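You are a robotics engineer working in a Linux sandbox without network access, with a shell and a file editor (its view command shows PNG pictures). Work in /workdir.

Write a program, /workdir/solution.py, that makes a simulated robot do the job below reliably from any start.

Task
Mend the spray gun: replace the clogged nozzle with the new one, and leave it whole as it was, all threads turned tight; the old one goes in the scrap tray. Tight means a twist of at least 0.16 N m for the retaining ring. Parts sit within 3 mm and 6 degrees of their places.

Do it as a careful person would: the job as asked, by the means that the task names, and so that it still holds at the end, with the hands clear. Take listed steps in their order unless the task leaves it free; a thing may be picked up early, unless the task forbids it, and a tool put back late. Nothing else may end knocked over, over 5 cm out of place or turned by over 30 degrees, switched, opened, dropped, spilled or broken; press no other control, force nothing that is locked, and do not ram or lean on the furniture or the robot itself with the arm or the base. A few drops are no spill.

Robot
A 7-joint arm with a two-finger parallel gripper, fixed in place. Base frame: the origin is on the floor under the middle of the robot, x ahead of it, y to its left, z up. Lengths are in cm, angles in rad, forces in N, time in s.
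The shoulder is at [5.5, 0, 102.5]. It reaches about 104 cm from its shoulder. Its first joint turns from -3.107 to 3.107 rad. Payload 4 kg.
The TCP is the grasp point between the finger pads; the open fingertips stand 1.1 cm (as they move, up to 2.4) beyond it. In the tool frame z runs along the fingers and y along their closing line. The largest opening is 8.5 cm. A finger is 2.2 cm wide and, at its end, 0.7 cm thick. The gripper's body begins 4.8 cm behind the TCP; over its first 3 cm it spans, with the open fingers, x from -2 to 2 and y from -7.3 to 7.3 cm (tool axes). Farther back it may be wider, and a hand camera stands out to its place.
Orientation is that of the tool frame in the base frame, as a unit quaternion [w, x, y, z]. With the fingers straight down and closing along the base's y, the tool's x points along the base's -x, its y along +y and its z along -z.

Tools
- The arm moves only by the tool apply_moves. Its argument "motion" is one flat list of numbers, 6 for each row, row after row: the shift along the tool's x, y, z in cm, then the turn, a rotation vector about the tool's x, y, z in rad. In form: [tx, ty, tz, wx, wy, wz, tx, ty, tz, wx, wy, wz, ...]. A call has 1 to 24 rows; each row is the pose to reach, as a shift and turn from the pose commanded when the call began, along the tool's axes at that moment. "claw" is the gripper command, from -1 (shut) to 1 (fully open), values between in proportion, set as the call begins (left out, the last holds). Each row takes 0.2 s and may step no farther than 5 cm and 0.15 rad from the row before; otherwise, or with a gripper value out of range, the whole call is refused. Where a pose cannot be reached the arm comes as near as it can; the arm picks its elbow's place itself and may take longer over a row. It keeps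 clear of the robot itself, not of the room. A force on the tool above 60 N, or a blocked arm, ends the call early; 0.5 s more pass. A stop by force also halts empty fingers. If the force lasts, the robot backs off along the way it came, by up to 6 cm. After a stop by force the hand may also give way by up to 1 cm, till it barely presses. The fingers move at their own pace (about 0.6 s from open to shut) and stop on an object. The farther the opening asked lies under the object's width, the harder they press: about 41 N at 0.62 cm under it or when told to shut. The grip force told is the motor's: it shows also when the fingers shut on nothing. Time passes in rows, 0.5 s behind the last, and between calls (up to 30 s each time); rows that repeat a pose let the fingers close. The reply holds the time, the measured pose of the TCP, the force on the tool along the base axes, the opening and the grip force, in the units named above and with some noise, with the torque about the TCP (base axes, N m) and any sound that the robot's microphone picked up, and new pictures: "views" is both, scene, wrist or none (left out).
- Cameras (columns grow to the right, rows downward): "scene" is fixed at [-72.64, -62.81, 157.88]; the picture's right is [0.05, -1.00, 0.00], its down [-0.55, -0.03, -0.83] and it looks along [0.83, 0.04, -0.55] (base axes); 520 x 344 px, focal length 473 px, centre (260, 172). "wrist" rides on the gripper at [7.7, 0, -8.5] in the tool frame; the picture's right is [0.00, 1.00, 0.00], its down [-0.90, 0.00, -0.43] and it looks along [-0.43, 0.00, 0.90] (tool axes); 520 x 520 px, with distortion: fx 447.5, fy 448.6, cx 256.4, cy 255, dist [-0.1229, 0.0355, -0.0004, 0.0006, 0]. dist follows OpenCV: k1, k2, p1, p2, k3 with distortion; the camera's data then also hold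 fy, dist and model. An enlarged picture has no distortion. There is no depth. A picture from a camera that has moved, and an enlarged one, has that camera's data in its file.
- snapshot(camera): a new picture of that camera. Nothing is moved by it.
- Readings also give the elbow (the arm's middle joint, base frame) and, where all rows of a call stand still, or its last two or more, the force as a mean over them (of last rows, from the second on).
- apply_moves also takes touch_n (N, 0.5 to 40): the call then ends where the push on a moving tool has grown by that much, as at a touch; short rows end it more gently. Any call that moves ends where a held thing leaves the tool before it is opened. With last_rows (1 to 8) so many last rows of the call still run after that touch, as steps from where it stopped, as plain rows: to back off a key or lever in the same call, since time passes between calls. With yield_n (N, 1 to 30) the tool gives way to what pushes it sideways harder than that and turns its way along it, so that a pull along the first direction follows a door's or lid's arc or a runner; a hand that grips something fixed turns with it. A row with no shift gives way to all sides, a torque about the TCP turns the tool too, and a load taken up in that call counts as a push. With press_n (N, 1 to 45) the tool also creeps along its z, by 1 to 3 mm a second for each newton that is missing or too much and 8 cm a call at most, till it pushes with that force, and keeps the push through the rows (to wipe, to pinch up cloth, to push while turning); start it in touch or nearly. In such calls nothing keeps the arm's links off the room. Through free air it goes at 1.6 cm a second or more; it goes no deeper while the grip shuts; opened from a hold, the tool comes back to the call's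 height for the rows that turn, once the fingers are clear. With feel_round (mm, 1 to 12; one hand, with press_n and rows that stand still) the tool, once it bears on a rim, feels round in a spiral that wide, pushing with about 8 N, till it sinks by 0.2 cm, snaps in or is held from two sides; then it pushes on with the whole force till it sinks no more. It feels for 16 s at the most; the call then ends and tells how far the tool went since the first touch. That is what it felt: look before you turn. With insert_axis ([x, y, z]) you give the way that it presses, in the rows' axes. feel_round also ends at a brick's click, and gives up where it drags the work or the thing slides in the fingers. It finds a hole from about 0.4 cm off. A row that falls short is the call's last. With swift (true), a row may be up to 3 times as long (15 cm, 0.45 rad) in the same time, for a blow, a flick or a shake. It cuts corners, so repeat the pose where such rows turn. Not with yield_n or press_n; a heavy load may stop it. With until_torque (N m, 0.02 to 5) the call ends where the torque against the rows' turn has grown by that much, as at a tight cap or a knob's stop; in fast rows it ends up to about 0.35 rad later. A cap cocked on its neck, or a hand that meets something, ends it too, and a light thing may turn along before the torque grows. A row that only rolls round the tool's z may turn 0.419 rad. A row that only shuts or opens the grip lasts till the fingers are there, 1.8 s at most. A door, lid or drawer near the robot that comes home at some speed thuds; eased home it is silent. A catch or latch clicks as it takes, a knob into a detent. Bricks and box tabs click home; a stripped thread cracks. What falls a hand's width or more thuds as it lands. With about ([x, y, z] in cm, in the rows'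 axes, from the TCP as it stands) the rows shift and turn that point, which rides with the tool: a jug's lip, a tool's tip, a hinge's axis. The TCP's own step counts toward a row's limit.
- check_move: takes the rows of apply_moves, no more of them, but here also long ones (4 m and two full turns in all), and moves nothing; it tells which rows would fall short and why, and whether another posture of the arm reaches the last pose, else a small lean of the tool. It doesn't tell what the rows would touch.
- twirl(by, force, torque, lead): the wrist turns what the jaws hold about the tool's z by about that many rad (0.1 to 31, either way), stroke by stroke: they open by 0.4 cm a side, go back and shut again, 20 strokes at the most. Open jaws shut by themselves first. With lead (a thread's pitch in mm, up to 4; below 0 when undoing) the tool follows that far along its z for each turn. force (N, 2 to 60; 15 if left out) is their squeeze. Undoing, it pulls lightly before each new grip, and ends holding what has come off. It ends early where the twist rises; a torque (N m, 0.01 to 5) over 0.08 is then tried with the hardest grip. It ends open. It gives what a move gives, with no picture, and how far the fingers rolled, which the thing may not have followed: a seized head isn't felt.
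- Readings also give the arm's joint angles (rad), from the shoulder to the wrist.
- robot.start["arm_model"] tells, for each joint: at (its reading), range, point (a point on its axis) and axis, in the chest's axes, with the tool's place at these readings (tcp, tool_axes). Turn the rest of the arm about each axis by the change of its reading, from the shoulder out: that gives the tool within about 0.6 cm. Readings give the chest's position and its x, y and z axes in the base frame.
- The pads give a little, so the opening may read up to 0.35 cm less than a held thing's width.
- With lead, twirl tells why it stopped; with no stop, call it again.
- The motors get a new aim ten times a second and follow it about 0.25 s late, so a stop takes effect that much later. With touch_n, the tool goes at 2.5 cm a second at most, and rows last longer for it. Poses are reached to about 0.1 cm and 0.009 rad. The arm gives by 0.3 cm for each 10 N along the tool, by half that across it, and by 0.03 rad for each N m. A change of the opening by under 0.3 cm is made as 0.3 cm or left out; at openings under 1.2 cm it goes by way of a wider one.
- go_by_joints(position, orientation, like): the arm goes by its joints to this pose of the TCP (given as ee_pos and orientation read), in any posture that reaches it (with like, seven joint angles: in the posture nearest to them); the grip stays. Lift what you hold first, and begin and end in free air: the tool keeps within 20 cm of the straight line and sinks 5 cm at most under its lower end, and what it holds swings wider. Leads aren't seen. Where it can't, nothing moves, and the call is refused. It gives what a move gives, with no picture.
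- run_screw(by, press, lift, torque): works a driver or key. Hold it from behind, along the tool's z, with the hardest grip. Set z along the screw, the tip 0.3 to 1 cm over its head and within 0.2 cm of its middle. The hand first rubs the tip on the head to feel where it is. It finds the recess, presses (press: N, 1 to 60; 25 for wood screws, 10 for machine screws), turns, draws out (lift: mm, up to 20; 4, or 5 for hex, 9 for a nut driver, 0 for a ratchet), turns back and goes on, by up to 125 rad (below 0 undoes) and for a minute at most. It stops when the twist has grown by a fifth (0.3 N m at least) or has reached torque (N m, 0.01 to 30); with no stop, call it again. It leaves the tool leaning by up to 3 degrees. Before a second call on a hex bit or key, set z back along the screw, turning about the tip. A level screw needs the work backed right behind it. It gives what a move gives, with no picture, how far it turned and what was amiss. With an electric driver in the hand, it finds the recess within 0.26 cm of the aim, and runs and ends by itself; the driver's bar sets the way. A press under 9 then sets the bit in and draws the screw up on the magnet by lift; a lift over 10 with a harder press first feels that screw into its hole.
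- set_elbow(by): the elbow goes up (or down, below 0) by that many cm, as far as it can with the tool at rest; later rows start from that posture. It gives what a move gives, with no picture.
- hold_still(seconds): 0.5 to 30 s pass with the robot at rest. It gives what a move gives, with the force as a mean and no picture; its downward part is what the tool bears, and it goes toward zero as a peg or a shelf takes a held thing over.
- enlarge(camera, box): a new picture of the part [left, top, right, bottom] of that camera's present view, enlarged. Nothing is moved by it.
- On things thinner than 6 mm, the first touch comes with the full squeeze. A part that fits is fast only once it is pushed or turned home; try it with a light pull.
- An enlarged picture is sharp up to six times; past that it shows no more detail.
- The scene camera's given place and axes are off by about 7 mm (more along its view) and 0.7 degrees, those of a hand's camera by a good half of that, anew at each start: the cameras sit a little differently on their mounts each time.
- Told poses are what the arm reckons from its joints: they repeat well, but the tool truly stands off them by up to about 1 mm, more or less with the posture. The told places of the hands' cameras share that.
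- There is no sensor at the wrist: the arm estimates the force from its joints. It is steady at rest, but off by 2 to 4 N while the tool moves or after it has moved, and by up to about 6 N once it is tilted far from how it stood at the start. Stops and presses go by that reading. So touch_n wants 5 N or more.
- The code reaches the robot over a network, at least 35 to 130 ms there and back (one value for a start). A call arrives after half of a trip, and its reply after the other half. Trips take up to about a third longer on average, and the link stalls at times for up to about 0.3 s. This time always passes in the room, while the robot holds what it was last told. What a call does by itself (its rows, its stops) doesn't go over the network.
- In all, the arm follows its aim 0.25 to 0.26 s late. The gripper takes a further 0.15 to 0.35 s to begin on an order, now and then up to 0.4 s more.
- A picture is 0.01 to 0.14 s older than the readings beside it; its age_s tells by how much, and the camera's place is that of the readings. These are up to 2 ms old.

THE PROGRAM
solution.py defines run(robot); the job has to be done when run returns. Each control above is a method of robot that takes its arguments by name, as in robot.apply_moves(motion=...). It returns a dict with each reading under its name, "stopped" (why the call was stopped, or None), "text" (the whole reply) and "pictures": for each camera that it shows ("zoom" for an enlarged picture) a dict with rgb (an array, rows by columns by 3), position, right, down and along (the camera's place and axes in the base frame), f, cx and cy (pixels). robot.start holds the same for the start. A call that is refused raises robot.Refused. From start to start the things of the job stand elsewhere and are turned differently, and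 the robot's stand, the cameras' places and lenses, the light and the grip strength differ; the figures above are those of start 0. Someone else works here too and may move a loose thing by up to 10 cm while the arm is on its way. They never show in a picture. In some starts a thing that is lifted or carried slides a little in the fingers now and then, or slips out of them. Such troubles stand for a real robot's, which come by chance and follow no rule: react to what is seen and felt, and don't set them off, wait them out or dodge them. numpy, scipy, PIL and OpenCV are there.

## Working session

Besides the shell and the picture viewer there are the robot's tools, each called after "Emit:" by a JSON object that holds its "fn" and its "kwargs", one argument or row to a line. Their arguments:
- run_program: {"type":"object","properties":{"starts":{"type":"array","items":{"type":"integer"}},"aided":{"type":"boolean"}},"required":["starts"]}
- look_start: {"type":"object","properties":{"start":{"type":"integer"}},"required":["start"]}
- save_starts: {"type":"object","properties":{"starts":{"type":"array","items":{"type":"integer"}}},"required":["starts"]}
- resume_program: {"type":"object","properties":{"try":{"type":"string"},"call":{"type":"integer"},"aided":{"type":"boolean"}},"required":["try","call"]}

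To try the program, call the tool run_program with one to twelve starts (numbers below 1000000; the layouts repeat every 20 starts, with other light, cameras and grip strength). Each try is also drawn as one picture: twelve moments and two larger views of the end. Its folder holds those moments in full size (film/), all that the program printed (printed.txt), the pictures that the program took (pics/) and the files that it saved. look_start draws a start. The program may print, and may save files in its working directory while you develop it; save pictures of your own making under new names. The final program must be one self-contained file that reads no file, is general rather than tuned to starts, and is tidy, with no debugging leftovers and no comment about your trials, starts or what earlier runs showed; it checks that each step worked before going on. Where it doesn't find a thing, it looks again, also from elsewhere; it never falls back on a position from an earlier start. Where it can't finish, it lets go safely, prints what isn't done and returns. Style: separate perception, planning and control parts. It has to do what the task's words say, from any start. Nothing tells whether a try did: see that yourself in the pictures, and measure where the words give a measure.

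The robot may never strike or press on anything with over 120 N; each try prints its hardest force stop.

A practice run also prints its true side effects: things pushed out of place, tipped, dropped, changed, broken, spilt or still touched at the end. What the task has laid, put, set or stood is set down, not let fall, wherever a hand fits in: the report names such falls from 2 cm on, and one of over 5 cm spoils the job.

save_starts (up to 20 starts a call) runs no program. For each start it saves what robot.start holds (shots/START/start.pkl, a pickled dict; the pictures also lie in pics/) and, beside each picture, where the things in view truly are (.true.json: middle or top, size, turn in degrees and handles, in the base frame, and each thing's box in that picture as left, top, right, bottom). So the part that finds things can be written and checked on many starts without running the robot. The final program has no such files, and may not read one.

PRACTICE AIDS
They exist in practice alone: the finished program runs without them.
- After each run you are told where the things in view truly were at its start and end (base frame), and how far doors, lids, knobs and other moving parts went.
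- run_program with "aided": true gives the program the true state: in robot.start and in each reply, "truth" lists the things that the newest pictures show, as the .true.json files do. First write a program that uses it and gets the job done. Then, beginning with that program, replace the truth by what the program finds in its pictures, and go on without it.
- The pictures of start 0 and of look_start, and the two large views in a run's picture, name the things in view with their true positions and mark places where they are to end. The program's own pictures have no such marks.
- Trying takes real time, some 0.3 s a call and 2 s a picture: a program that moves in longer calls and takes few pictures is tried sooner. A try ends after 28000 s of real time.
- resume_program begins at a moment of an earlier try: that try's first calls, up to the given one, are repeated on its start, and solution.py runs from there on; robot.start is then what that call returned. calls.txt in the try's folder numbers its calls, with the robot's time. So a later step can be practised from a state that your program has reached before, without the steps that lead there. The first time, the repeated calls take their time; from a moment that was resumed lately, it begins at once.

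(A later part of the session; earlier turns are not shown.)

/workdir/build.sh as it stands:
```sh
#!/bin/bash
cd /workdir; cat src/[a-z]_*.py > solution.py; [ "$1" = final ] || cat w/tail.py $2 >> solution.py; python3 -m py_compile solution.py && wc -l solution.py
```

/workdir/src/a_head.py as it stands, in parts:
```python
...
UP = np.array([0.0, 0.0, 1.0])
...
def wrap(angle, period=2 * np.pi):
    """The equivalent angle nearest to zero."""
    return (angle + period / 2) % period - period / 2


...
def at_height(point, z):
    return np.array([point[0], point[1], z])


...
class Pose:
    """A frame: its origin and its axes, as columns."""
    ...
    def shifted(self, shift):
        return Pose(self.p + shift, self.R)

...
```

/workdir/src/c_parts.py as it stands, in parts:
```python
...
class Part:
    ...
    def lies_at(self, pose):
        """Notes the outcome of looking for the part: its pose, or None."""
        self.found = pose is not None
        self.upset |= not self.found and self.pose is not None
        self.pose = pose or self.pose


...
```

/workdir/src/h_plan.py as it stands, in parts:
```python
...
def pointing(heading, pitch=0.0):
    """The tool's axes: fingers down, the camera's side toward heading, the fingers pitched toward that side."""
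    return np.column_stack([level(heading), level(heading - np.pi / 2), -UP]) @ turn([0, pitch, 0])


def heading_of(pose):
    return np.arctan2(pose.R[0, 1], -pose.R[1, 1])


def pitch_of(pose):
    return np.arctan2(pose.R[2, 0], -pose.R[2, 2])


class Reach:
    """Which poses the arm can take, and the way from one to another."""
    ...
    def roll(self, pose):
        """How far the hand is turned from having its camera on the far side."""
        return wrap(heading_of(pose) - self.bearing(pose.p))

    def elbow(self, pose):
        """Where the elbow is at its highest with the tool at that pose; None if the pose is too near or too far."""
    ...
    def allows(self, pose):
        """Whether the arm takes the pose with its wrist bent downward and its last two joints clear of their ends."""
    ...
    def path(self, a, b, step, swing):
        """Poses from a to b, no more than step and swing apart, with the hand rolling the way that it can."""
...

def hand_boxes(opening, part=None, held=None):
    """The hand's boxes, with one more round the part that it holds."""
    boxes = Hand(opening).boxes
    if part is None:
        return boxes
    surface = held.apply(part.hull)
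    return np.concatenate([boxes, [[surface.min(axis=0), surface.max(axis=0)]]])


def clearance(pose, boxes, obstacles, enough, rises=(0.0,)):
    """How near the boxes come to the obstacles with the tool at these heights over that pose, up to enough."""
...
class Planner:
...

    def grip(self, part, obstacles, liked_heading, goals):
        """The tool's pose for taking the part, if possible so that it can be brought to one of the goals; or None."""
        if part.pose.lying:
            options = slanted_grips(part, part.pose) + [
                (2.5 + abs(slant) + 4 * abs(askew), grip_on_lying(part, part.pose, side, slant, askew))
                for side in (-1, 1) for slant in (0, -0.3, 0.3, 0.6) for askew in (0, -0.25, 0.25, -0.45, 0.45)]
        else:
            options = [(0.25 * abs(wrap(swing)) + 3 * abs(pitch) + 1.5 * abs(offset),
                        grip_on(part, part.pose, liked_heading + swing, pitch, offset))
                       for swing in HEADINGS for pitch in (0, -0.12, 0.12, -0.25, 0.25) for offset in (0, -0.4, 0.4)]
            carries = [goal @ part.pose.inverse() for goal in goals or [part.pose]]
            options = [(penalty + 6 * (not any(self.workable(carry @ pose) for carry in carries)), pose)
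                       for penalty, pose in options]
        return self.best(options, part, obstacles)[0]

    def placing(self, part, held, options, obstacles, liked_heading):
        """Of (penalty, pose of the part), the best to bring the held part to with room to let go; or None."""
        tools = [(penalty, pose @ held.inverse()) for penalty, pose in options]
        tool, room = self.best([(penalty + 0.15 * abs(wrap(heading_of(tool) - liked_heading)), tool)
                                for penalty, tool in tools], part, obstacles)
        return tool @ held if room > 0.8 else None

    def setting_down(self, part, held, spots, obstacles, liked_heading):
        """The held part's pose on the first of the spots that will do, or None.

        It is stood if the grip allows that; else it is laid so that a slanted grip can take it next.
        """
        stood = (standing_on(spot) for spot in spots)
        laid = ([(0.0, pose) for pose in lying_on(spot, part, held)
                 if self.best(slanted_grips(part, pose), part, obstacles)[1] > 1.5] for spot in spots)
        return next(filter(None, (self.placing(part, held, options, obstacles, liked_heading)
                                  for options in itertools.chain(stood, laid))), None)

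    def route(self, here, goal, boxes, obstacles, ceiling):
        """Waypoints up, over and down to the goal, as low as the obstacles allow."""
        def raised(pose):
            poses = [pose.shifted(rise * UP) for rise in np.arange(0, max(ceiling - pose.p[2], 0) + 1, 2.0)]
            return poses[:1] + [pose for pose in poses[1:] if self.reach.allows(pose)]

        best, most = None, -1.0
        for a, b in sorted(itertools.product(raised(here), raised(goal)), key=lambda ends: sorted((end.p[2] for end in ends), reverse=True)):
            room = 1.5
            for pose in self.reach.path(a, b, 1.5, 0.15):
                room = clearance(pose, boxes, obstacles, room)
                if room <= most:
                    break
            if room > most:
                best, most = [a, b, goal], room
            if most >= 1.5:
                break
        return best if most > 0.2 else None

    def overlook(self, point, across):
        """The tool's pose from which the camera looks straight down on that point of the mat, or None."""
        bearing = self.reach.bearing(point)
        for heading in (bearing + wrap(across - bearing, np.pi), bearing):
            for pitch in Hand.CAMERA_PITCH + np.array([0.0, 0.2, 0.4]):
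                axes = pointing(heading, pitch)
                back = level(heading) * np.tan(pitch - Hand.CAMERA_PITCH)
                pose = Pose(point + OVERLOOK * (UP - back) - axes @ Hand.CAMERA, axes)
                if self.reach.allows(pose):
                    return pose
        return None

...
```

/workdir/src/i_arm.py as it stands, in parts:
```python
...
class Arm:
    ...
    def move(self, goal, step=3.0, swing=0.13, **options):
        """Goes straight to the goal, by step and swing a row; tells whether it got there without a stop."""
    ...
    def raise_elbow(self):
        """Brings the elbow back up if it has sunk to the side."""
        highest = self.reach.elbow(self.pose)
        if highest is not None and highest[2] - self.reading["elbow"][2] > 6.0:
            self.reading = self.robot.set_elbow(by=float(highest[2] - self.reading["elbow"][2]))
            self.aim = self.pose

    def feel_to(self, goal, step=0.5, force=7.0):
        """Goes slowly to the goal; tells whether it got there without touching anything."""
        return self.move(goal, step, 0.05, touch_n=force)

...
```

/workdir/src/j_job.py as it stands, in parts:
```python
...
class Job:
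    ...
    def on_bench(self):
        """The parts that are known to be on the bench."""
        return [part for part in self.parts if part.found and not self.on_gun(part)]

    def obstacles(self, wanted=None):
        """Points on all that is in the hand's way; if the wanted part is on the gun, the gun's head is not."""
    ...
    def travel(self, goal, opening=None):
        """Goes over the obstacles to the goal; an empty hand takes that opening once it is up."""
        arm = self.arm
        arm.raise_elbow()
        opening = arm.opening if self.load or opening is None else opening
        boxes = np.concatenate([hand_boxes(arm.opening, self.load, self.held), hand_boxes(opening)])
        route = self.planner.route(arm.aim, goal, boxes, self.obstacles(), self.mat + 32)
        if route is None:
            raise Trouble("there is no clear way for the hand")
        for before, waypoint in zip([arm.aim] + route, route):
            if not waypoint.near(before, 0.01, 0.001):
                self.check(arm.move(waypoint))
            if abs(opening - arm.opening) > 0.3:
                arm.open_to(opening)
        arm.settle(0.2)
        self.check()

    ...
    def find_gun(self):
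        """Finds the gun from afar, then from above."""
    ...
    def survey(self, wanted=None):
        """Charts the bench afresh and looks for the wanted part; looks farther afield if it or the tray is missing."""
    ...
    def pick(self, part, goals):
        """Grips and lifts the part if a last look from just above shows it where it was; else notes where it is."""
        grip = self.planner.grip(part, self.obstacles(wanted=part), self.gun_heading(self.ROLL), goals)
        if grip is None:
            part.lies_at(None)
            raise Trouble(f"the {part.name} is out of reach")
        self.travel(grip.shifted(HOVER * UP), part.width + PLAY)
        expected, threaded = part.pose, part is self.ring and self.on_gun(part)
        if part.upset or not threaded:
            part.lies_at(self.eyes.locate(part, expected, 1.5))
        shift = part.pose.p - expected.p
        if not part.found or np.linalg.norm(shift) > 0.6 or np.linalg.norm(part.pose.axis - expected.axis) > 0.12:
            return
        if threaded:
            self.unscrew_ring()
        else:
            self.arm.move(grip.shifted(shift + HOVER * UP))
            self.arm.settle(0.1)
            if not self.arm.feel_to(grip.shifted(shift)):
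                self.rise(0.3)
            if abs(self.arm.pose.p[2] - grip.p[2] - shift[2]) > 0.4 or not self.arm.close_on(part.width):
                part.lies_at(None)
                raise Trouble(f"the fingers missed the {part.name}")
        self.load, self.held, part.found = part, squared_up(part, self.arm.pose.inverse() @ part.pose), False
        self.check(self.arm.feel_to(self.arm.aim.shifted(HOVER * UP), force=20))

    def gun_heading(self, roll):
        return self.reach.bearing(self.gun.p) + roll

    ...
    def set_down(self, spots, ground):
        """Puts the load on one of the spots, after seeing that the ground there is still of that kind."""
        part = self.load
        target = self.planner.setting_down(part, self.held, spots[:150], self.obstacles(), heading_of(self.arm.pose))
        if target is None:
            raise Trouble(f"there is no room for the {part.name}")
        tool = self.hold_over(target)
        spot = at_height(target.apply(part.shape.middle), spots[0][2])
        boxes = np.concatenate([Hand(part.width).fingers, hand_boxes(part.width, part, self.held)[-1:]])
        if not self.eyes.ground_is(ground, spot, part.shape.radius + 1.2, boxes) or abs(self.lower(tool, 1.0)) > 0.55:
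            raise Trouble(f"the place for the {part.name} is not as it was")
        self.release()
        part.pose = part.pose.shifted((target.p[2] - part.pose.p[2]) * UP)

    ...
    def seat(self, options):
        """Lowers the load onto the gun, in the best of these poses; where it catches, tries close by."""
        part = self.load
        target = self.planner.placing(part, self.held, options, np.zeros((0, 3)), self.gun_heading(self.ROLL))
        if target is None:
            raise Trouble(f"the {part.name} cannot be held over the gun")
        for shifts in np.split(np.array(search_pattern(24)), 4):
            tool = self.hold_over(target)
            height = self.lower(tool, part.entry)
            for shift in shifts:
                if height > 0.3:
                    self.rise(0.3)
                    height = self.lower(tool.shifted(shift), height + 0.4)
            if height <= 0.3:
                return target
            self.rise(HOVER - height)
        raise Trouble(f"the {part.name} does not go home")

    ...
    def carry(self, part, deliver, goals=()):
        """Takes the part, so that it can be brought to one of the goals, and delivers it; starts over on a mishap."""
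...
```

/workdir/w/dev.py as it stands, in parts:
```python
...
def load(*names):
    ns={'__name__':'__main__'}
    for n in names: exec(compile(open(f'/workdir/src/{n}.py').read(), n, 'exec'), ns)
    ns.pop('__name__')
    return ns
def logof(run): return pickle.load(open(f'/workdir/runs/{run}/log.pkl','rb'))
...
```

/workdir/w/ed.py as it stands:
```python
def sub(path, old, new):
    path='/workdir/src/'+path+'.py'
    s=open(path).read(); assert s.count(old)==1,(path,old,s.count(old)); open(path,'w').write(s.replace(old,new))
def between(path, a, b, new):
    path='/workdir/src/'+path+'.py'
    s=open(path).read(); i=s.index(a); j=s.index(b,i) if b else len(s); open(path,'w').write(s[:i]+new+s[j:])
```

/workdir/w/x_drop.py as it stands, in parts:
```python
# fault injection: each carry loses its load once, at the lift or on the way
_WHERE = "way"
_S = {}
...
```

```bash
cd /workdir; awk '/DROPPED air/{f=1} f' runs/024_start11/trace.txt | grep -v "settle\|truth [b-z]\|survey\|FIT" | awk '{ if ($1 ~ /^[0-9]+$/) $3=substr($3,length($3)-22); print}' | sed 's/None None 0 None None.*//' | cut -c1-260 | uniq | head -70
```

```text
#### DROPPED air cap way2/5 [ 22.1 -43.6  89.2]
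124 t=251.1 t_down/hold_over/travel apply_moves 4 {'claw': -0.29} [14.98, -42.9, 87.65] [-0.5, -1.2, 0.6] 0.1 2.96 0.0 [('heard', 'thud')]
125 t=252.2 t_down/hold_over/travel apply_moves 1 {'claw': -0.54} [15.0, -42.91, 87.66] [-0.5, -1.1, 0.7] 0.1 1.96 0.1
126 t=253.4 carry/back_off apply_moves 1 {'claw': -0.04} [15.0, -42.91, 87.66] [-0.5, -1.1, 0.8] 0.1 4.07 0.0
127 t=256.2 carry/back_off apply_moves 11 {'touch_n': 20} [15.01, -42.95, 92.2] [-0.8, -0.8, -4.5] 0.02 4.07 0.1
        truth air cap [13.2, -36.1, 75.4] 172.0 101
137 t=282.9 carry/take/pick/travel apply_moves 1 {'claw': -0.05} [14.84, -51.56, 102.01] [-0.4, 1.7, 1.0] -0.07 4.07 0.0
138 t=285.8 carry/take/pick/travel apply_moves 12 [13.3, -36.43, 81.05] [-1.8, 0.0, 0.1] 0.19 4.07 0.0
139 t= y/take/pick/locate/zoom enlarge {'camera': 'wrist', 'box': [110, 134, 411, 435]} 
        truth air cap [13.2, -36.1, 75.4] 172.0 101
140 t=292.9 carry/take/pick apply_moves 2 [13.22, -36.35, 81.06] [-1.7, -0.2, -0.4] 0.05 4.07 0.0
141 t=295.7 carry/take/pick apply_moves 11 {'touch_n': 7.0} [13.1, -36.3, 76.49] [-1.3, -0.5, 1.8] 0.06 4.07 0.1
142 t=297.5 carry/take/pick apply_moves 1 {'claw': -0.54} [13.22, -36.34, 76.58] [-1.5, -0.6, 0.6] 0.25 2.59 15.8
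143 t=300.3 carry/take/pick apply_moves 11 {'touch_n': 20} [13.17, -36.35, 81.02] [0.9, -1.0, -1.6] 0.02 2.59 15.6
144 t=305.0 t_down/hold_over/travel apply_moves 10 [21.04, -33.88, 81.38] [-1.7, -0.3, -1.6] 0.05 2.59 15.9
145 t= /hold_over/in_hand/zoom enlarge {'camera': 'wrist', 'box': [137, 239, 392, 494]} 
        truth air cap [20.9, -33.9, 80.2] 121.0 90
     HELD air cap p=[-1.86, -0.02, 0.89] axis=[0.983, -0.001, 0.181] yaw=-94.7 change [0.01, -0.06, 0.03] 0.1 -0.3
146 t=307.0 park/set_down/hold_over apply_moves 2 [21.05, -33.79, 81.37] [-0.9, -0.4, -0.8] -0.01 2.59 16.2
147 t= set_down/ground_is/look snapshot {'camera': 'wrist'} 
        truth air cap [21.0, -33.8, 80.2] 120.0 90
     GROUND True
148 t=309.5 ake/park/set_down/lower apply_moves 9 {'touch_n': 7.0} [21.01, -33.83, 77.89] [-0.5, 0.0, -0.1] 0.17 2.59 15.7
149 t=311.0 ake/park/set_down/lower apply_moves 4 {'touch_n': 7.0} [21.0, -33.84, 77.28] [-1.3, 0.5, 0.2] 0.02 2.59 16.0
150 t=313.6 ake/park/set_down/lower apply_moves 12 {'touch_n': 7.0} [21.03, -33.85, 76.84] [-0.5, 0.9, 0.2] 0.1 2.59 16.2 stopped in row 10: the force on the tool changed by as much as was asked; the commanded pose now lies on the row's line, as far along as t
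     LOWER air cap -0.05
151 t=314.7 e/park/set_down/release apply_moves 1 {'claw': -0.05} [21.04, -33.86, 76.84] [-0.6, 0.8, 0.4] 0.12 4.03 0.2
152 t=316.3 k/set_down/release/rise apply_moves 5 [20.99, -33.8, 81.36] [-0.7, -0.2, -1.1] -0.04 4.03 0.0
153 t=318.9 carry/take/pick/travel set_elbow {'by': 7.93} [21.01, -33.82, 81.38] [-1.7, 0.4, -0.3] 0.1 4.03 0.0
154 t=325.9 carry/take/pick/travel apply_moves 20 [20.48, -34.21, 81.96] [-1.1, 0.1, 0.0] -0.03 4.03 0.1 [('out of reach, approached as far as the arm can', 'row 13 (row 13: joint 4 at its end (1 is at the shoulder); short by 0.1 cm and 0.105 rad)')]
155 t=328.7 carry/back_off apply_moves 11 {'touch_n': 20} [20.48, -34.28, 86.44] [0.2, 1.0, -0.7] -0.16 4.03 0.1
        truth air cap [20.9, -34.3, 75.4] 116.0 100
164 t=341.6 carry/take/pick/travel apply_moves 1 {'claw': -0.05} [14.75, -51.52, 102.04] [-1.1, 1.7, 2.2] 0.03 4.03 0.0
165 t=345.4 carry/take/pick/travel apply_moves 16 [19.64, -34.76, 80.78] [-1.7, -1.3, 2.6] 0.1 4.03 0.0
166 t= y/take/pick/locate/zoom enlarge {'camera': 'wrist', 'box': [107, 217, 410, 520]} 
        truth air cap [20.9, -34.3, 75.4] 116.0 100
167 t=355.7 carry/take/pick/travel set_elbow {'by': 23.07} [19.64, -34.79, 80.77] [-0.7, 0.8, 2.6] 0.02 4.03 0.0
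168 t=356.7 carry/take/pick/travel apply_moves 2 [19.45, -35.07, 80.88] [0.0, 0.1, 0.9] 0.04 4.03 0.0
169 t= y/take/pick/locate/zoom enlarge {'camera': 'wrist', 'box': [112, 224, 408, 520]} 
        truth air cap [20.9, -34.3, 75.4] 116.0 100
170 t=364.9 carry/take/pick apply_moves 2 [19.46, -35.05, 80.87] [0.0, 0.1, 0.9] 0.04 4.03 0.1
171 t=367.4 carry/take/pick apply_moves 10 {'touch_n': 7.0} [19.52, -35.06, 76.29] [-2.5, 0.2, 2.7] 0.07 4.03 0.0
172 t=369.2 carry/take/pick apply_moves 1 {'claw': -0.54} [19.52, -35.06, 76.29] [-2.7, -0.2, 2.5] 0.05 2.55 16.1
173 t=372.0 carry/take/pick apply_moves 11 {'touch_n': 20} [19.49, -35.12, 80.84] [-1.1, 0.3, 0.1] -0.19 2.55 16.0
174 t=377.3 t_down/hold_over/travel apply_moves 20 [17.21, -37.77, 81.19] [-1.3, -0.7, -0.1] 0.05 1.59 0.1 stopped in row 20: the held thing left the tool; the commanded pose is now the measured one [('stopped in row 20', 'the held thing left the tool; the com
175 t=378.3 carry/back_off apply_moves 1 {'claw': -0.13} [17.21, -37.76, 81.19] [-1.2, -0.7, -0.1] 0.05 3.66 0.0
176 t=381.1 carry/back_off apply_moves 11 {'touch_n': 20} [17.21, -37.8, 85.7] [-2.2, -1.2, -2.0] 0.0 3.66 0.1
        truth air cap [17.9, -38.9, 75.8] 14.0 0
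188 t=419.1 carry/take/pick/travel set_elbow {'by': 14.06} [14.69, -51.57, 101.91] [0.3, 1.0, 0.5] -0.04 8.51 0.1 [('out of reach, approached as far as the arm can', 'row 1')]
189 t=420.5 carry/take/pick/travel apply_moves 1 {'claw': -0.05} [14.69, -51.57, 101.91] [0.4, 0.9, 0.5] -0.04 4.03 0.1
190 t=425.1 carry/take/pick/travel apply_moves 20 [17.64, -40.72, 84.35] [-1.1, -0.4, 0.7] 0.1 4.03 0.1
191 t=426.5 carry/take/pick/travel apply_moves 4 [18.07, -39.11, 81.7] [-0.9, -1.6, 1.7] 0.15 4.03 0.1
192 t= y/take/pick/locate/zoom enlarge {'camera': 'wrist', 'box': [111, 127, 409, 425]} 
        truth air cap [17.9, -38.9, 75.8] 14.0 0
193 t=436.2 carry/take/pick apply_moves 2 [17.97, -38.91, 81.72] [-0.9, -1.4, 1.1] 0.09 4.03 0.1
194 t=439.0 carry/take/pick apply_moves 11 {'touch_n': 7.0} [18.07, -38.85, 77.19] [-1.2, -1.8, 3.0] 0.08 4.03 0.1
195 t=440.7 carry/take/pick apply_moves 1 {'claw': -0.54} [18.05, -38.85, 77.2] [-1.1, -1.4, 2.4] 0.11 2.63 15.8
196 t=443.5 carry/take/pick apply_moves 11 {'touch_n': 20} [18.0, -38.9, 81.69] [-1.0, -1.1, -2.2] 0.12 2.63 15.9
197 t=448.6 t_down/hold_over/travel apply_moves 20 [20.75, -36.18, 81.72] [-1.9, -0.2, -0.5] -0.08 2.63 15.8
198 t=451.3 t_down/hold_over/travel apply_moves 17 [21.7, -35.27, 81.78] [-1.7, 0.1, -0.3] -0.01 2.63 15.9 [('out of reach, approached as far as the arm can', 'row 7 (row 7: joint 6, 7 at its end (1 is at the shoulder); short by 0.1 cm and 0.052 rad)')]
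199 t=454.0 carry/back_off apply_moves 11 {'touch_n': 20} [21.7, -35.27, 86.24] [-0.9, -0.8, -1.8] 0.06 2.63 16.0
        truth air cap [34.9, -31.9, 100.8] 162.0 26
        truth air cap [25.0, -42.0, 100.8] 162.0 26
        truth air cap [15.1, -52.0, 100.7] 162.0 26
209 t=468.4 t_down/hold_over/travel set_elbow {'by': 15.12} [14.67, -51.54, 101.96] [-1.0, 0.0, 2.6] -0.07 2.63 15.9 [('out of reach, approached as far as the arm can', 'row 1')]
210 t=472.5 t_down/hold_over/travel apply_moves 20 [19.14, -41.51, 88.21] [-0.9, -1.0, 1.8] -0.02 1.96 0.0 stopped in row 18: the held thing left the tool; the commanded pose is now the measured one [('heard', 'thud'), ('stopped in row 18', 'the held thing lef
211 t=473.7 let_go/back_off apply_moves 1 {'claw': -0.04} [19.11, -41.5, 88.18] [-0.9, -1.2, 1.8] 0.03 4.07 0.1
212 t=476.5 let_go/back_off apply_moves 11 {'touch_n': 20} [19.1, -41.48, 92.69] [-0.8, -0.4, -1.0] 0.0 4.07 0.1
213 t=481.0 let_go apply_moves 20 {'touch_n': 20} [19.13, -41.53, 101.76] [-0.5, 0.2, -0.9] -0.13 4.07 0.1
```

```bash
cd /workdir/w; cat > t15.py <<'E'
from dev import *
globals().update(load('a_head','b_shape','c_parts','d_view','e_spot','f_chart','g_eyes','h_plan'))
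L=[l for l in logof(sys.argv[1]) if l[0]!='fit']
reach=Reach(L[0][2]); print(L[0][2]['arm_model']['range'])
def tool(r):
    w,x,y,z=r['orientation']; return Pose(np.array(r['ee_pos']),Rotation.from_quat([x,y,z,w]).as_matrix())
last=None
for n in range(int(sys.argv[2]),min(int(sys.argv[3]),len(L))):
    r=L[n][2]
    if 'joint angles' not in r: continue
    q=np.array(r['joint angles'])
    if last is None or abs(q-last).max()>0.25 or L[n][0]=='set_elbow':
        T=tool(r); e=reach.elbow(T)
        print(n,L[n][0][:9],np.round(T.p),'roll',round(reach.roll(T),2),'pitch',round(pitch_of(T),2),q.round(2),'elbow',np.round(r['elbow']),None if e is None else e.round()); last=q
E
python3 t15.py 024_start11 100 213
```

```text
[[-3.05433, 3.05433], [-2.19911, 2.19911], [-3.05433, 3.05433], [0.03491, 2.53073], [-3.05433, 3.05433], [-2.04204, 2.04204], [-3.05433, 3.05433]]
100 apply_mov [ 22. -39.  81.] roll -2.31 pitch -0.25 [-0.79  0.66  0.8   2.1  -1.11  0.78 -1.14] elbow [ 24. -19. 136.] [ 11. -21. 138.]
101 apply_mov [ 22. -39.  91.] roll -2.31 pitch -0.25 [-0.62  0.46  1.    1.99 -0.79  0.95 -1.46] elbow [ 21. -12. 140.] [  9. -14. 142.]
102 apply_mov [ 28. -35.  87.] roll 0.09 pitch -0.25 [-0.76  0.64  0.39  1.63 -0.2   1.17  0.28] elbow [ 24. -18. 136.] [ 19. -21. 137.]
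103 apply_mov [ 33. -32.  83.] roll 2.25 pitch -0.25 [-0.76  0.5  -0.07  2.05  0.53  0.53  1.63] elbow [ 20. -14. 139.] [ 21. -13. 139.]
116 apply_mov [ 29. -41.  90.] roll 0.08 pitch -0.08 [-0.84  0.57  0.34  1.6  -0.19  1.08  0.25] elbow [ 21. -18. 138.] [ 17. -20. 138.]
117 apply_mov [ 27. -44.  90.] roll -0.8 pitch 0.0 [-0.76  0.6   0.58  1.6  -0.36  1.05 -0.49] elbow [ 23. -17. 137.] [ 16. -20. 138.]
129 apply_mov [ 35. -32. 102.] roll 0.05 pitch 0.44 [-0.44  0.03  0.44  2.03 -0.08  0.65  0.15] elbow [  7.  -1. 144.] [  7.  -1. 145.]
132 apply_mov [ 25. -42. 102.] roll 0.37 pitch 0.44 [-0.76  0.14  0.61  1.92 -0.45  0.77  0.84] elbow [ 10.  -5. 144.] [  8.  -5. 144.]
135 apply_mov [ 15. -52. 102.] roll 0.62 pitch 0.44 [-1.13  0.36  0.64  1.67 -0.67  1.    1.24] elbow [ 12. -14. 142.] [  6. -13. 142.]
138 apply_mov [ 13. -36.  81.] roll -0.33 pitch -0.0 [-0.81  0.64  0.81  2.1  -0.71  0.71  0.39] elbow [ 23. -19. 136.] [ 10. -21. 139.]
144 apply_mov [ 21. -34.  81.] roll -1.46 pitch 0.18 [-0.23  0.82  1.18  2.12 -0.84  0.79 -0.71] elbow [ 36.  -8. 131.] [ 17. -18. 139.]
153 set_elbow [ 21. -34.  81.] roll -1.47 pitch 0.19 [-0.7   0.54  0.41  2.1  -0.04  0.53 -1.52] elbow [ 22. -15. 138.] [ 17. -18. 139.]
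154 apply_mov [ 20. -34.  82.] roll -0.23 pitch 0.51 [-1.86  1.17 -1.5   2.53  1.84  1.46 -2.13] elbow [ -6. -37. 120.] None
157 apply_mov [ 34. -32. 102.] roll 0.06 pitch 0.44 [-1.84  0.97 -2.01  1.99  1.24  1.45 -1.11] elbow [ -5. -33. 127.] [  7.  -1. 145.]
159 set_elbow [ 34. -32. 102.] roll 0.06 pitch 0.44 [-1.99  0.16 -1.24  2.    0.24  0.66 -0.15] elbow [  3.  -5. 144.] [  7.  -1. 145.]
160 apply_mov [ 25. -42. 102.] roll 0.37 pitch 0.45 [-2.26  0.35 -1.24  1.89  0.28  0.71  0.16] elbow [ -4. -10. 142.] [  7.  -5. 144.]
162 apply_mov [ 15. -52. 102.] roll 0.62 pitch 0.45 [-2.31  0.56 -1.14  1.64  0.36  0.86  0.39] elbow [-10. -16. 138.] [  6. -13. 142.]
165 apply_mov [ 20. -35.  81.] roll 1.72 pitch 1.04 [-2.42  1.6  -1.37  1.66  0.55  1.21  1.59] elbow [-26. -27. 102.] [ -1. -35. 125.]
167 set_elbow [ 20. -35.  81.] roll 1.72 pitch 1.04 [-1.88  1.02 -0.17  1.69 -0.62  1.28  2.71] elbow [ -5. -34. 124.] [ -1. -35. 125.]
174 apply_mov [ 17. -38.  81.] roll -0.03 pitch 0.2 [-1.59  0.52 -0.41  2.2  -2.43 -0.33  2.41] elbow [  5. -21. 139.] [ 12. -19. 140.]
178 apply_mov [ 34. -32. 102.] roll 0.06 pitch 0.45 [-2.09  0.37 -1.55  2.   -2.49 -0.77  2.6 ] elbow [ -2. -12. 142.] [  7.  -1. 145.]
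182 apply_mov [ 25. -42. 102.] roll 0.37 pitch 0.44 [-2.32  0.67 -1.65  1.88 -2.3  -0.95  2.79] elbow [-12. -18. 136.] [  7.  -5. 144.]
185 set_elbow [ 25. -42. 102.] roll 0.37 pitch 0.45 [-2.32  0.48 -1.44  1.89 -2.6  -0.79  3.06] elbow [ -8. -13. 140.] [  7.  -5. 144.]
186 apply_mov [ 15. -52. 102.] roll 0.62 pitch 0.44 [-2.38  0.93 -1.66  1.63 -2.19 -1.16  3.06] elbow [-19. -22. 128.] [  6. -13. 142.]
188 set_elbow [ 15. -52. 102.] roll 0.62 pitch 0.44 [-2.38  0.92 -1.66  1.63 -2.19 -1.16  3.06] elbow [-19. -22. 128.] [  6. -13. 142.]
190 apply_mov [ 18. -41.  84.] roll -1.7 pitch 0.05 [-1.83  0.74 -0.9   1.85 -2.37 -0.96  0.71] elbow [ -2. -27. 134.] [ 13. -20. 139.]
191 apply_mov [ 18. -39.  82.] roll -2.05 pitch -0.01 [-1.82  0.73 -0.81  1.93 -2.41 -0.8   0.41] elbow [ -1. -27. 134.] [ 13. -21. 138.]
197 apply_mov [ 21. -36.  82.] roll 0.44 pitch -0.0 [-1.95  1.04 -1.33  1.98 -2.   -1.17  2.52] elbow [ -8. -33. 124.] [ 14. -20. 139.]
198 apply_mov [ 22. -35.  82.] roll 1.25 pitch -0.0 [-1.81  1.7  -2.04  2.   -1.66 -2.05  3.06] elbow [ -5. -40.  98.] [ 15. -19. 139.]
200 set_elbow [ 22. -35.  86.] roll 1.25 pitch -0.0 [-1.82  1.57 -2.06  1.96 -1.77 -2.02  3.06] elbow [ -6. -40. 103.] [ 13. -16. 141.]
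201 apply_mov [ 34. -31. 102.] roll 0.06 pitch 0.45 [-1.8   1.02 -2.06  2.   -1.86 -1.53  1.99] elbow [ -4. -34. 125.] [  7.  -1. 145.]
203 set_elbow [ 34. -32. 102.] roll 0.06 pitch 0.45 [-2.02  0.17 -1.28  2.   -2.88 -0.65  2.97] elbow [  2.  -5. 144.] [  7.  -1. 145.]
204 apply_mov [ 25. -42. 102.] roll 0.37 pitch 0.45 [-2.33  0.62 -1.59  1.89 -2.38 -0.89  2.86] elbow [-11. -16. 137.] [  7.  -5. 144.]
206 set_elbow [ 25. -42. 102.] roll 0.37 pitch 0.45 [-2.33  0.49 -1.46  1.89 -2.58 -0.79  3.04] elbow [ -8. -13. 140.] [  7.  -5. 144.]
207 apply_mov [ 15. -52. 102.] roll 0.62 pitch 0.45 [-2.38  0.96 -1.7   1.63 -2.14 -1.19  3.03] elbow [-19. -23. 127.] [  6. -13. 142.]
209 set_elbow [ 15. -52. 102.] roll 0.63 pitch 0.45 [-2.38  0.93 -1.67  1.63 -2.18 -1.17  3.05] elbow [-19. -22. 128.] [  6. -13. 142.]
210 apply_mov [ 19. -42.  88.] roll -1.43 pitch 0.14 [-1.78  0.7  -0.97  1.78 -2.34 -1.1   0.94] elbow [ -0. -26. 135.] [ 14. -18. 140.]
```

```bash
cd /workdir/w; cat > e4.py <<'E'
from ed import *
# true roll differences
sub('h_plan', '''    def grip(self, part, obstacles, liked_heading, goals):''', '''    def grip(self, part, obstacles, liked_heading, goals):''')
sub('h_plan', '''    def placing(self, part, held, options, obstacles, liked_heading):''', '''    def placing(self, part, held, options, obstacles, liked_roll):''')
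sub('h_plan', '''        tool, room = self.best([(penalty + 0.15 * abs(wrap(heading_of(tool) - liked_heading)), tool)
''', '''        tool, room = self.best([(penalty + 0.3 * abs(self.reach.roll(tool) - liked_roll), tool)
''')
sub('h_plan', 'def setting_down(self, part, held, spots, obstacles, liked_heading):', 'def setting_down(self, part, held, spots, obstacles, liked_roll):')
sub('h_plan', 'self.placing(part, held, options, obstacles, liked_heading)\n', 'self.placing(part, held, options, obstacles, liked_roll)\n')
sub('j_job', 'self.obstacles(), heading_of(self.arm.pose))', 'self.obstacles(), self.reach.roll(self.arm.pose))')
sub('j_job', 'np.zeros((0, 3)), self.gun_heading(self.ROLL))', 'np.zeros((0, 3)), self.ROLL)')
between('h_plan', '    def route(', '    def overlook', '''    def route(self, here, goal, boxes, obstacles, ceiling):
        """Waypoints up, over and down to the goal, as low as the obstacles allow; or None."""
        def raised(pose):
            poses = [pose.shifted(rise * UP) for rise in np.arange(0, max(ceiling - pose.p[2], 0) + 1, 2.0)]
            return poses[:1] + [pose for pose in poses[1:] if self.reach.allows(pose)]

        best, most = None, 0.2
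        for a, b in sorted(itertools.product(raised(here), raised(goal)),
                           key=lambda ends: sorted((end.p[2] for end in ends), reverse=True)):
            waypoints, room = self.reach.way(a, b), 1.5
            for pose in (pose for leg in zip(waypoints, waypoints[1:]) for pose in self.reach.path(*leg, 1.5, 0.15)):
                room = clearance(pose, boxes, obstacles, room)
                if room <= most:
                    break
            if room > most:
                best, most = waypoints + [goal], room
            if most >= 1.5:
                break
        return best

''')
sub('h_plan', '''

def hand_boxes(''', '''
    def way(self, a, b):
        """Waypoints from a to b; the fingers point straight down in between if the arm can't go there directly."""
        if all(map(self.allows, self.path(a, b, 3.0, 0.2))):
            return [a, b]
        return [a, *(Pose(end.p, pointing(heading_of(end))) for end in (a, b)), b]


def hand_boxes(''')
sub('i_arm', '''    def feel_to(''', '''    def untwist(self):
        """If the wrist has flipped over, goes up to the start's height and then back to the start's posture."""
        start = self.robot.start
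        if self.reading["joint angles"][5] * start["joint angles"][5] < 0:
            self.move(Pose(at_height(self.aim.p, start["ee_pos"][2]), self.aim.R))
            if self.pose.p[2] > start["ee_pos"][2] - 2.0:
                self.reading = self.robot.go_by_joints(position=start["ee_pos"], orientation=start["orientation"],
                                                       like=start["joint angles"])
                self.aim = self.pose

    def feel_to(''')
sub('j_job', '''        arm.raise_elbow()
        opening''', '''        arm.untwist()
        arm.raise_elbow()
        opening''')
sub('j_job', '''        if grip is None:
            part.lies_at(None)
''', '''        if grip is None:
            for other in self.on_bench():
                if other.width > part.width and np.linalg.norm(other.middle - part.middle) < 6.5:
                    return self.carry(other, self.park)
            part.lies_at(None)
''')
E
python3 e4.py; cd ..; python3 - <<'E'
import pickle,glob
for f in sorted(glob.glob('shots/*/start.pkl'))[:40:3]:
    s=pickle.load(open(f,'rb')); print(f,s['ee_pos'],s['orientation'],s['joint angles'])
E
sed -n '/def grip(self/,/def placing/p' src/h_plan.py | head -5
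```

```text
shots/0/start.pkl [7.22, -36.9, 111.44] [0.0, 0.0, 1.0, 0.0] [-1.539, 0.133, 0.002, 1.496, 0.0, 1.515, -1.6]
shots/11/start.pkl [2.74, -37.54, 112.83] [0.0, 0.0, 1.0, -0.001] [-1.66, 0.148, 0.002, 1.433, -0.002, 1.56, -1.478]
shots/14/start.pkl [36.06, -28.52, 114.48] [0.0, 0.0, 1.0, 0.0] [-0.511, 0.243, 0.347, 1.272, -0.082, 1.641, -2.299]
shots/17/start.pkl [-4.56, -37.31, 112.99] [0.001, 0.0, 1.0, -0.001] [-1.648, 0.171, 0.253, 1.403, -0.045, 1.571, -1.243]
shots/2/start.pkl [14.3, -40.53, 106.02] [0.001, 0.001, 1.0, 0.002] [-1.361, 0.255, 0.017, 1.515, -0.007, 1.374, -1.765]
shots/5/start.pkl [33.63, -31.36, 109.01] [0.0, 0.0, 1.0, 0.0] [-0.852, 0.253, -0.002, 1.421, 0.0, 1.468, -2.292]
shots/8/start.pkl [-8.98, -36.51, 111.25] [0.0, 0.001, 1.0, -0.001] [-1.962, 0.192, 0.002, 1.428, -0.002, 1.52, -1.18]
    def grip(self, part, obstacles, liked_heading, goals):
        """The tool's pose for taking the part, if possible so that it can be brought to one of the goals; or None."""
        if part.pose.lying:
            options = slanted_grips(part, part.pose) + [
                (2.5 + abs(slant) + 4 * abs(askew), grip_on_lying(part, part.pose, side, slant, askew))
```

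```bash
cd /workdir/w; cat > e5.py <<'E'
from ed import *
between('i_arm', '    def untwist(', '    def feel_to(', '''    def untwist(self, height):
        """If the wrist has flipped over, goes up to that height in free air, and there back to the start's posture."""
        start = self.robot.start
        if self.reading["joint angles"][5] * start["joint angles"][5] < 0:
            self.move(Pose(at_height(self.aim.p, height), self.aim.R))
            if self.pose.p[2] > height - 2.0:
                self.reading = self.robot.go_by_joints(position=at_height(start["ee_pos"], height).tolist(),
                                                       orientation=start["orientation"], like=start["joint angles"])
                self.aim = self.pose

''')
sub('j_job','arm.untwist()','arm.untwist(self.mat + 42)')
E
python3 e5.py; cd ..; cat > w/x_flip.py <<'E'
def _scenario(robot):
    job=Job(robot); job.find_gun(); job.survey(job.new)
    job.carry(job.new,lambda:None)
    arm=job.arm
    job.overlook(0)
    q=np.array(arm.reading['joint angles']); print(q)
    q[4]+=np.pi*(1 if q[4]<0 else -1); q[5]*=-1; q[6]+=np.pi*(1 if q[6]<0 else -1)
    arm.move(arm.aim.shifted(14*UP))
    arm.reading=robot.go_by_joints(position=arm.reading['ee_pos'],orientation=arm.reading['orientation'],like=q.tolist()); arm.aim=arm.pose
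    arm.move(arm.aim.shifted(-14*UP))
    print(arm.reading['joint angles'])
    job.carry(job.new,job.park); print(arm.reading['joint angles'])
_run=_scenario
E
./build.sh dev w/x_flip.py
```

```text
1631 solution.py
```

Emit:
{"fn": "run_program", "kwargs": {
  "starts": [2,11],
  "aided": true
}}

```text
start 2: the program ran to its end; ended at 70 s after 38 calls; force stops 0; side effects: gn nozzle is still touched; picture: runs/025_start2/film.png
truly, at the start (base frame, cm): new nozzle middle [34.4, -54.5, 75.7], turned -167.0 degrees; air cap middle [23.3, -54.5, 84.4], turned -135.0 degrees; retaining ring middle [23.3, -54.5, 82.5], turned -135.0 degrees; scrap tray top [10.6, -67.2, 74.4], turned -135.0 degrees; scrap tray middle [10.6, -67.2, 75.5], turned -135.0 degrees; masking cap middle [43.8, -24.1, 76.6], turned -135.0 degrees
truly, at the end (base frame, cm): new nozzle middle [21.7, -52.7, 114.2], turned -86.0 degrees; air cap middle [23.3, -54.5, 84.4], turned -135.0 degrees; retaining ring middle [23.3, -54.5, 82.5], turned -135.0 degrees; scrap tray top [10.6, -67.2, 74.4], turned -135.0 degrees; leaflet middle [37.1, -72.4, 87.3], turned -137.0 degrees
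[-1.583  0.344 -0.188  1.628 -0.269  0.822  0.778]
olution.py", line 1608, in run
    try: _run(_Logged(robot))
         ~~~~^^^^^^^^^^^^^^^^
  File "solution.py", line 1627, in _scenario
    arm.reading=robot.go_by_joints(position=arm.reading['ee_pos'],orientation=arm.reading['orientation'],like=q.tolist()); arm.aim=arm.pose
                ~~~~~~~~~~~~~~~~~~^^^^^^^^^^^^^^^^^^^^^^^^^^^^^^^^^^^^^^^^^^^^^^^^^^^^^^^^^^^^^^^^^^^^^^^^^^^^^^^^^^^^^^^
  File "solution.py", line 1571, in g
    r = f(**kw); s.n+=1
           ~~~~~~~~~~~~^^
Refused: it found no way there; nothing moved

start 11: the program ran to its end; ended at 73 s after 39 calls; force stops 0; side effects: gn nozzle is still touched; picture: runs/025_start11/film.png
truly, at the start (base frame, cm): new nozzle middle [36.0, -44.9, 75.7], turned 0.0 degrees; air cap middle [26.9, -43.8, 84.4], turned -135.0 degrees; retaining ring middle [26.9, -43.8, 82.5], turned -135.0 degrees; scrap tray top [14.1, -56.6, 74.4], turned -135.0 degrees; scrap tray middle [14.1, -56.6, 75.5], turned -135.0 degrees
truly, at the end (base frame, cm): new nozzle middle [25.3, -42.5, 114.0], turned 65.0 degrees; air cap middle [26.9, -43.8, 84.4], turned -135.0 degrees; retaining ring middle [26.9, -43.8, 82.5], turned -135.0 degrees; scrap tray top [14.1, -56.6, 74.4], turned -135.0 degrees; leaflet middle [42.6, -56.4, 87.3], turned -136.0 degrees; scrap tray middle [14.1, -56.6, 75.5], turned -135.0 degrees
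[-0.867  0.129  0.494  1.925 -0.433  0.763  0.829]
olution.py", line 1608, in run
    try: _run(_Logged(robot))
         ~~~~^^^^^^^^^^^^^^^^
  File "solution.py", line 1627, in _scenario
    arm.reading=robot.go_by_joints(position=arm.reading['ee_pos'],orientation=arm.reading['orientation'],like=q.tolist()); arm.aim=arm.pose
                ~~~~~~~~~~~~~~~~~~^^^^^^^^^^^^^^^^^^^^^^^^^^^^^^^^^^^^^^^^^^^^^^^^^^^^^^^^^^^^^^^^^^^^^^^^^^^^^^^^^^^^^^^
  File "solution.py", line 1571, in g
    r = f(**kw); s.n+=1
           ~~~~~~~~~~~~^^
Refused: it found no way there; nothing moved
```

```bash
cd /workdir/w; cat > e6.py <<'E'
from ed import *
between('i_arm', '    def untwist(', '    def feel_to(', '')
sub('j_job','        arm.untwist(self.mat + 42)\n','')
E
python3 e6.py; cd ..; sed -i 's/_WHERE = "way"/_WHERE = "mix"/' w/x_drop.py; ./build.sh dev w/x_drop.py
```

```text
1654 solution.py
```

Emit:
{"fn": "run_program", "kwargs": {
  "starts": [11,14,15,16,17,18],
  "aided": true
}}

```text
start 11: the program ran to its end; ended at 787 s after 414 calls; force stops 0; side effects: none; picture: runs/026_start11/film.png
truly, at the start (base frame, cm): new nozzle middle [36.0, -44.9, 75.7], turned 0.0 degrees; air cap middle [26.9, -43.8, 84.4], turned -135.0 degrees; retaining ring middle [26.9, -43.8, 82.5], turned -135.0 degrees; scrap tray top [14.1, -56.6, 74.4], turned -135.0 degrees; scrap tray middle [14.1, -56.6, 75.5], turned -135.0 degrees
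truly, at the end (base frame, cm): new nozzle middle [26.9, -43.8, 83.2], turned 75.0 degrees; air cap middle [26.8, -43.9, 84.4], turned -135.0 degrees; retaining ring middle [26.9, -43.8, 82.5], turned 15.0 degrees; clogged nozzle middle [15.9, -55.0, 76.1], turned -158.0 degrees; scrap tray top [14.1, -56.6, 74.4], turned -135.0 degrees; leaflet middle [42.6, -56.4, 87.3], turned -136.0 degrees; scrap tray middle [14.1, -56.6, 75.5], turned -135.0 degrees
inject retaining ring way4/5 | Mishap: the retaining ring slipped out of the fingers.
ok 164
inject air cap way3/4 | Mishap: the air cap slipped out of the fingers.
Mishap: the air cap slipped out of the fingers.
ok 146
inject clogged nozzle lift3.7 | Mishap: the clogged nozzle slipped out of the fingers.
ok 61
inject new nozzle lift3.3 | Mishap: the new nozzle slipped out of the fingers.
ok 82
inject air cap way11/15 | Mishap: the air cap slipped out of the fingers.
ok 78
inject retaining ring lift1.2 | Mishap: the retaining ring slipped out of the fingers.
ok 203
Done: the gun has its new nozzle and is tight; the clogged nozzle is in the scrap tray.

start 14: the program ran to its end; ended at 268 s after 205 calls; force stops 0; side effects: none; picture: runs/026_start14/film.png
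truly, at the start (base frame, cm): new nozzle middle [31.2, -30.7, 75.7], turned 111.0 degrees; air cap middle [30.4, -47.4, 84.4], turned -135.0 degrees; retaining ring middle [30.4, -47.4, 82.5], turned -135.0 degrees; scrap tray top [17.7, -60.1, 74.4], turned -135.0 degrees; masking cap middle [50.8, -17.1, 76.6], turned -135.0 degrees; masking cap middle [55.9, -17.0, 76.6], turned -135.0 degrees; medium masking plug middle [57.9, -22.7, 76.1], turned -135.0 degrees
truly, at the end (base frame, cm): new nozzle middle [31.2, -30.7, 75.7], turned 111.0 degrees; air cap middle [30.4, -47.4, 84.4], turned -135.0 degrees; retaining ring middle [23.0, -43.9, 74.8], turned 165.0 degrees; scrap tray top [17.7, -60.1, 74.4], turned -135.0 degrees; masking cap middle [50.8, -17.1, 76.6], turned -135.0 degrees; masking cap middle [55.9, -17.0, 76.6], turned -135.0 degrees; medium masking plug middle [57.9, -22.7, 76.1], turned -135.0 degrees; masking cap middle [55.9, -12.0, 76.6], turned -135.0 degrees; medium masking plug middle [61.6, -19.0, 76.1], turned -135.0 degrees; large masking plug middle [63.3, -24.4, 76.1], turned -135.0 degrees
inject retaining ring way3/7 | Mishap: the retaining ring slipped out of the fingers.
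Mishap: the retaining ring is nowhere to be seen.
Mishap: the retaining ring is nowhere to be seen.
Mishap: the retaining ring is nowhere to be seen.
Mishap: the retaining ring is nowhere to be seen.
Stopped: the retaining ring could not be brought to its place. Not done: take the retaining ring off; take the air cap off; put the clogged nozzle in the scrap tray; fit the new nozzle; put the air cap back and tighten the ring.

start 15: the program ran to its end; ended at 864 s after 265 calls; force stops 0; side effects: none; picture: runs/026_start15/film.png
truly, at the start (base frame, cm): new nozzle middle [19.8, -27.9, 75.7], turned -87.0 degrees; air cap middle [26.9, -36.8, 84.4], turned -135.0 degrees; retaining ring middle [26.9, -36.8, 82.5], turned -135.0 degrees; clogged nozzle middle [26.9, -36.8, 83.2], turned -135.0 degrees; scrap tray top [14.1, -49.5, 74.4], turned -135.0 degrees; leaflet middle [41.2, -52.4, 87.3], turned -131.0 degrees; scrap tray middle [14.1, -49.5, 75.5], turned -135.0 degrees; masking cap middle [47.3, -6.4, 76.6], turned -135.0 degrees
truly, at the end (base frame, cm): new nozzle middle [19.8, -27.9, 75.7], turned -87.0 degrees; air cap middle [25.3, -36.3, 85.1], turned -128.0 degrees; retaining ring middle [33.0, -25.8, 74.8], turned 26.0 degrees; clogged nozzle middle [26.7, -36.7, 83.4], turned -135.0 degrees; scrap tray top [14.1, -49.5, 74.4], turned -135.0 degrees; masking cap middle [47.3, -6.4, 76.6], turned -135.0 degrees; masking cap middle [52.3, -6.4, 76.6], turned -135.0 degrees; medium masking plug middle [54.4, -12.1, 76.1], turned -135.0 degrees; masking cap middle [52.4, -1.4, 76.6], turned -135.0 degrees; medium masking plug middle [58.1, -8.4, 76.1], turned -135.0 degrees; large masking plug middle [59.7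, -13.8, 76.1], turned -135.0 degrees
inject retaining ring lift3.7 | Mishap: the retaining ring slipped out of the fingers.
ok 172
inject air cap lift3.6 | Mishap: the air cap slipped out of the fingers.
Mishap: the air cap is nowhere to be seen.
Mishap: the air cap is nowhere to be seen.
Mishap: the air cap is nowhere to be seen.
Mishap: the air cap is nowhere to be seen.
Stopped: the air cap could not be brought to its place. Not done: take the air cap off; put the clogged nozzle in the scrap tray; fit the new nozzle; put the air cap back and tighten the ring.

start 16: the program ran to its end; ended at 438 s after 235 calls; force stops 0; side effects: gn clogged was dropped, not set down; picture: runs/026_start16/film.png
truly, at the start (base frame, cm): new nozzle middle [30.9, -47.1, 75.7], turned 28.0 degrees; air cap middle [23.3, -40.3, 84.4], turned -135.0 degrees; retaining ring middle [23.3, -40.3, 82.5], turned -135.0 degrees; scrap tray top [10.6, -53.0, 74.4], turned -135.0 degrees; leaflet middle [41.4, -54.9, 87.3], turned -134.0 degrees
truly, at the end (base frame, cm): new nozzle middle [30.9, -47.1, 75.7], turned 28.0 degrees; air cap middle [29.4, -30.3, 75.8], turned -99.0 degrees; retaining ring middle [15.3, -33.4, 74.8], turned 24.0 degrees; clogged nozzle middle [18.6, -50.0, 74.8], turned 38.0 degrees; scrap tray top [10.6, -53.1, 74.4], turned -135.0 degrees; scrap tray middle [10.6, -53.1, 75.5], turned -135.0 degrees; leaflet middle [41.4, -54.9, 87.3], turned -134.0 degrees
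inject retaining ring lift3.1 | Mishap: the retaining ring slipped out of the fingers.
ok 173
inject air cap lift3.9 | Mishap: the air cap slipped out of the fingers.
ok 70
inject clogged nozzle way1/9 | Mishap: the clogged nozzle slipped out of the fingers.
Mishap: the fingers missed the clogged nozzle.
Mishap: the fingers missed the clogged nozzle.
Mishap: the fingers missed the clogged nozzle.
Mishap: the fingers missed the clogged nozzle.
Stopped: the clogged nozzle could not be brought to its place. Not done: put the clogged nozzle in the scrap tray; fit the new nozzle; put the air cap back and tighten the ring.

start 17: the program ran to its end; ended at 1027 s after 509 calls; force stops 0; side effects: none; picture: runs/026_start17/film.png
truly, at the start (base frame, cm): new nozzle middle [41.0, -39.2, 75.7], turned 71.0 degrees; air cap middle [30.4, -47.4, 84.4], turned -135.0 degrees; retaining ring middle [30.4, -47.4, 82.5], turned -135.0 degrees; scrap tray top [17.7, -60.1, 74.4], turned -135.0 degrees
truly, at the end (base frame, cm): new nozzle middle [30.4, -47.4, 83.2], turned -15.0 degrees; air cap middle [30.3, -47.4, 84.4], turned -136.0 degrees; retaining ring middle [30.4, -47.4, 82.5], turned -105.0 degrees; clogged nozzle middle [18.3, -58.4, 76.1], turned 126.0 degrees; scrap tray top [17.2, -60.5, 74.4], turned -134.0 degrees; leaflet middle [42.9, -68.0, 87.3], turned -137.0 degrees; scrap tray middle [17.2, -60.5, 75.5], turned -134.0 degrees
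inject retaining ring way1/4 | Mishap: the retaining ring slipped out of the fingers.
ok 164
inject air cap way0/5 | Mishap: the air cap slipped out of the fingers.
ok 119
inject clogged nozzle way1/6 | Mishap: the clogged nozzle slipped out of the fingers.
ok 166
inject new nozzle lift1.7 | Mishap: the new nozzle slipped out of the fingers.
ok 64
inject air cap way15/19 | Mishap: the air cap slipped out of the fingers.
ok 242
inject retaining ring way1/5 | Mishap: the retaining ring slipped out of the fingers.
ok 218
Done: the gun has its new nozzle and is tight; the clogged nozzle is in the scrap tray.

start 18: the program ran to its end; ended at 238 s after 161 calls; force stops 0; side effects: gn ring on the floor; picture: runs/026_start18/film.png
truly, at the start (base frame, cm): new nozzle middle [7.2, -54.3, 75.7], turned -129.0 degrees; air cap middle [16.3, -54.4, 84.4], turned -135.0 degrees; retaining ring middle [16.3, -54.4, 82.5], turned -135.0 degrees; scrap tray top [3.5, -67.2, 74.4], turned -135.0 degrees; masking cap middle [36.7, -24.1, 76.6], turned -135.0 degrees; masking cap middle [41.7, -24.0, 76.6], turned -135.0 degrees; medium masking plug middle [43.8, -29.8, 76.1], turned -135.0 degrees; leaflet middle [30.7, -66.8, 87.3], turned -141.0 degrees; masking cap middle [41.8, -19.0, 76.6], turned -135.0 degrees; medium masking plug middle [47.4, -26.1, 76.1], turned -135.0 degrees; large masking plug middle [49.1, -31.5, 76.1], turned -135.0 degrees
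truly, at the end (base frame, cm): new nozzle middle [7.2, -54.3, 75.7], turned -129.0 degrees; air cap middle [16.2, -54.5, 84.4], turned -134.0 degrees; scrap tray top [3.5, -67.2, 74.4], turned -135.0 degrees; masking cap middle [36.7, -24.1, 76.6], turned -135.0 degrees; masking cap middle [41.7, -24.0, 76.6], turned -135.0 degrees; medium masking plug middle [43.8, -29.8, 76.1], turned -135.0 degrees; masking cap middle [41.8, -19.0, 76.6], turned -135.0 degrees; medium masking plug middle [47.4, -26.1, 76.1], turned -135.0 degrees; large masking plug middle [49.1, -31.5, 76.1], turned -135.0 degrees
inject retaining ring way0/4 | Mishap: the retaining ring slipped out of the fingers.
Mishap: the retaining ring is nowhere to be seen.
Mishap: the retaining ring is nowhere to be seen.
Mishap: the retaining ring is nowhere to be seen.
Mishap: the retaining ring is nowhere to be seen.
Stopped: the retaining ring could not be brought to its place. Not done: take the retaining ring off; take the air cap off; put the clogged nozzle in the scrap tray; fit the new nozzle; put the air cap back and tighten the ring.
```

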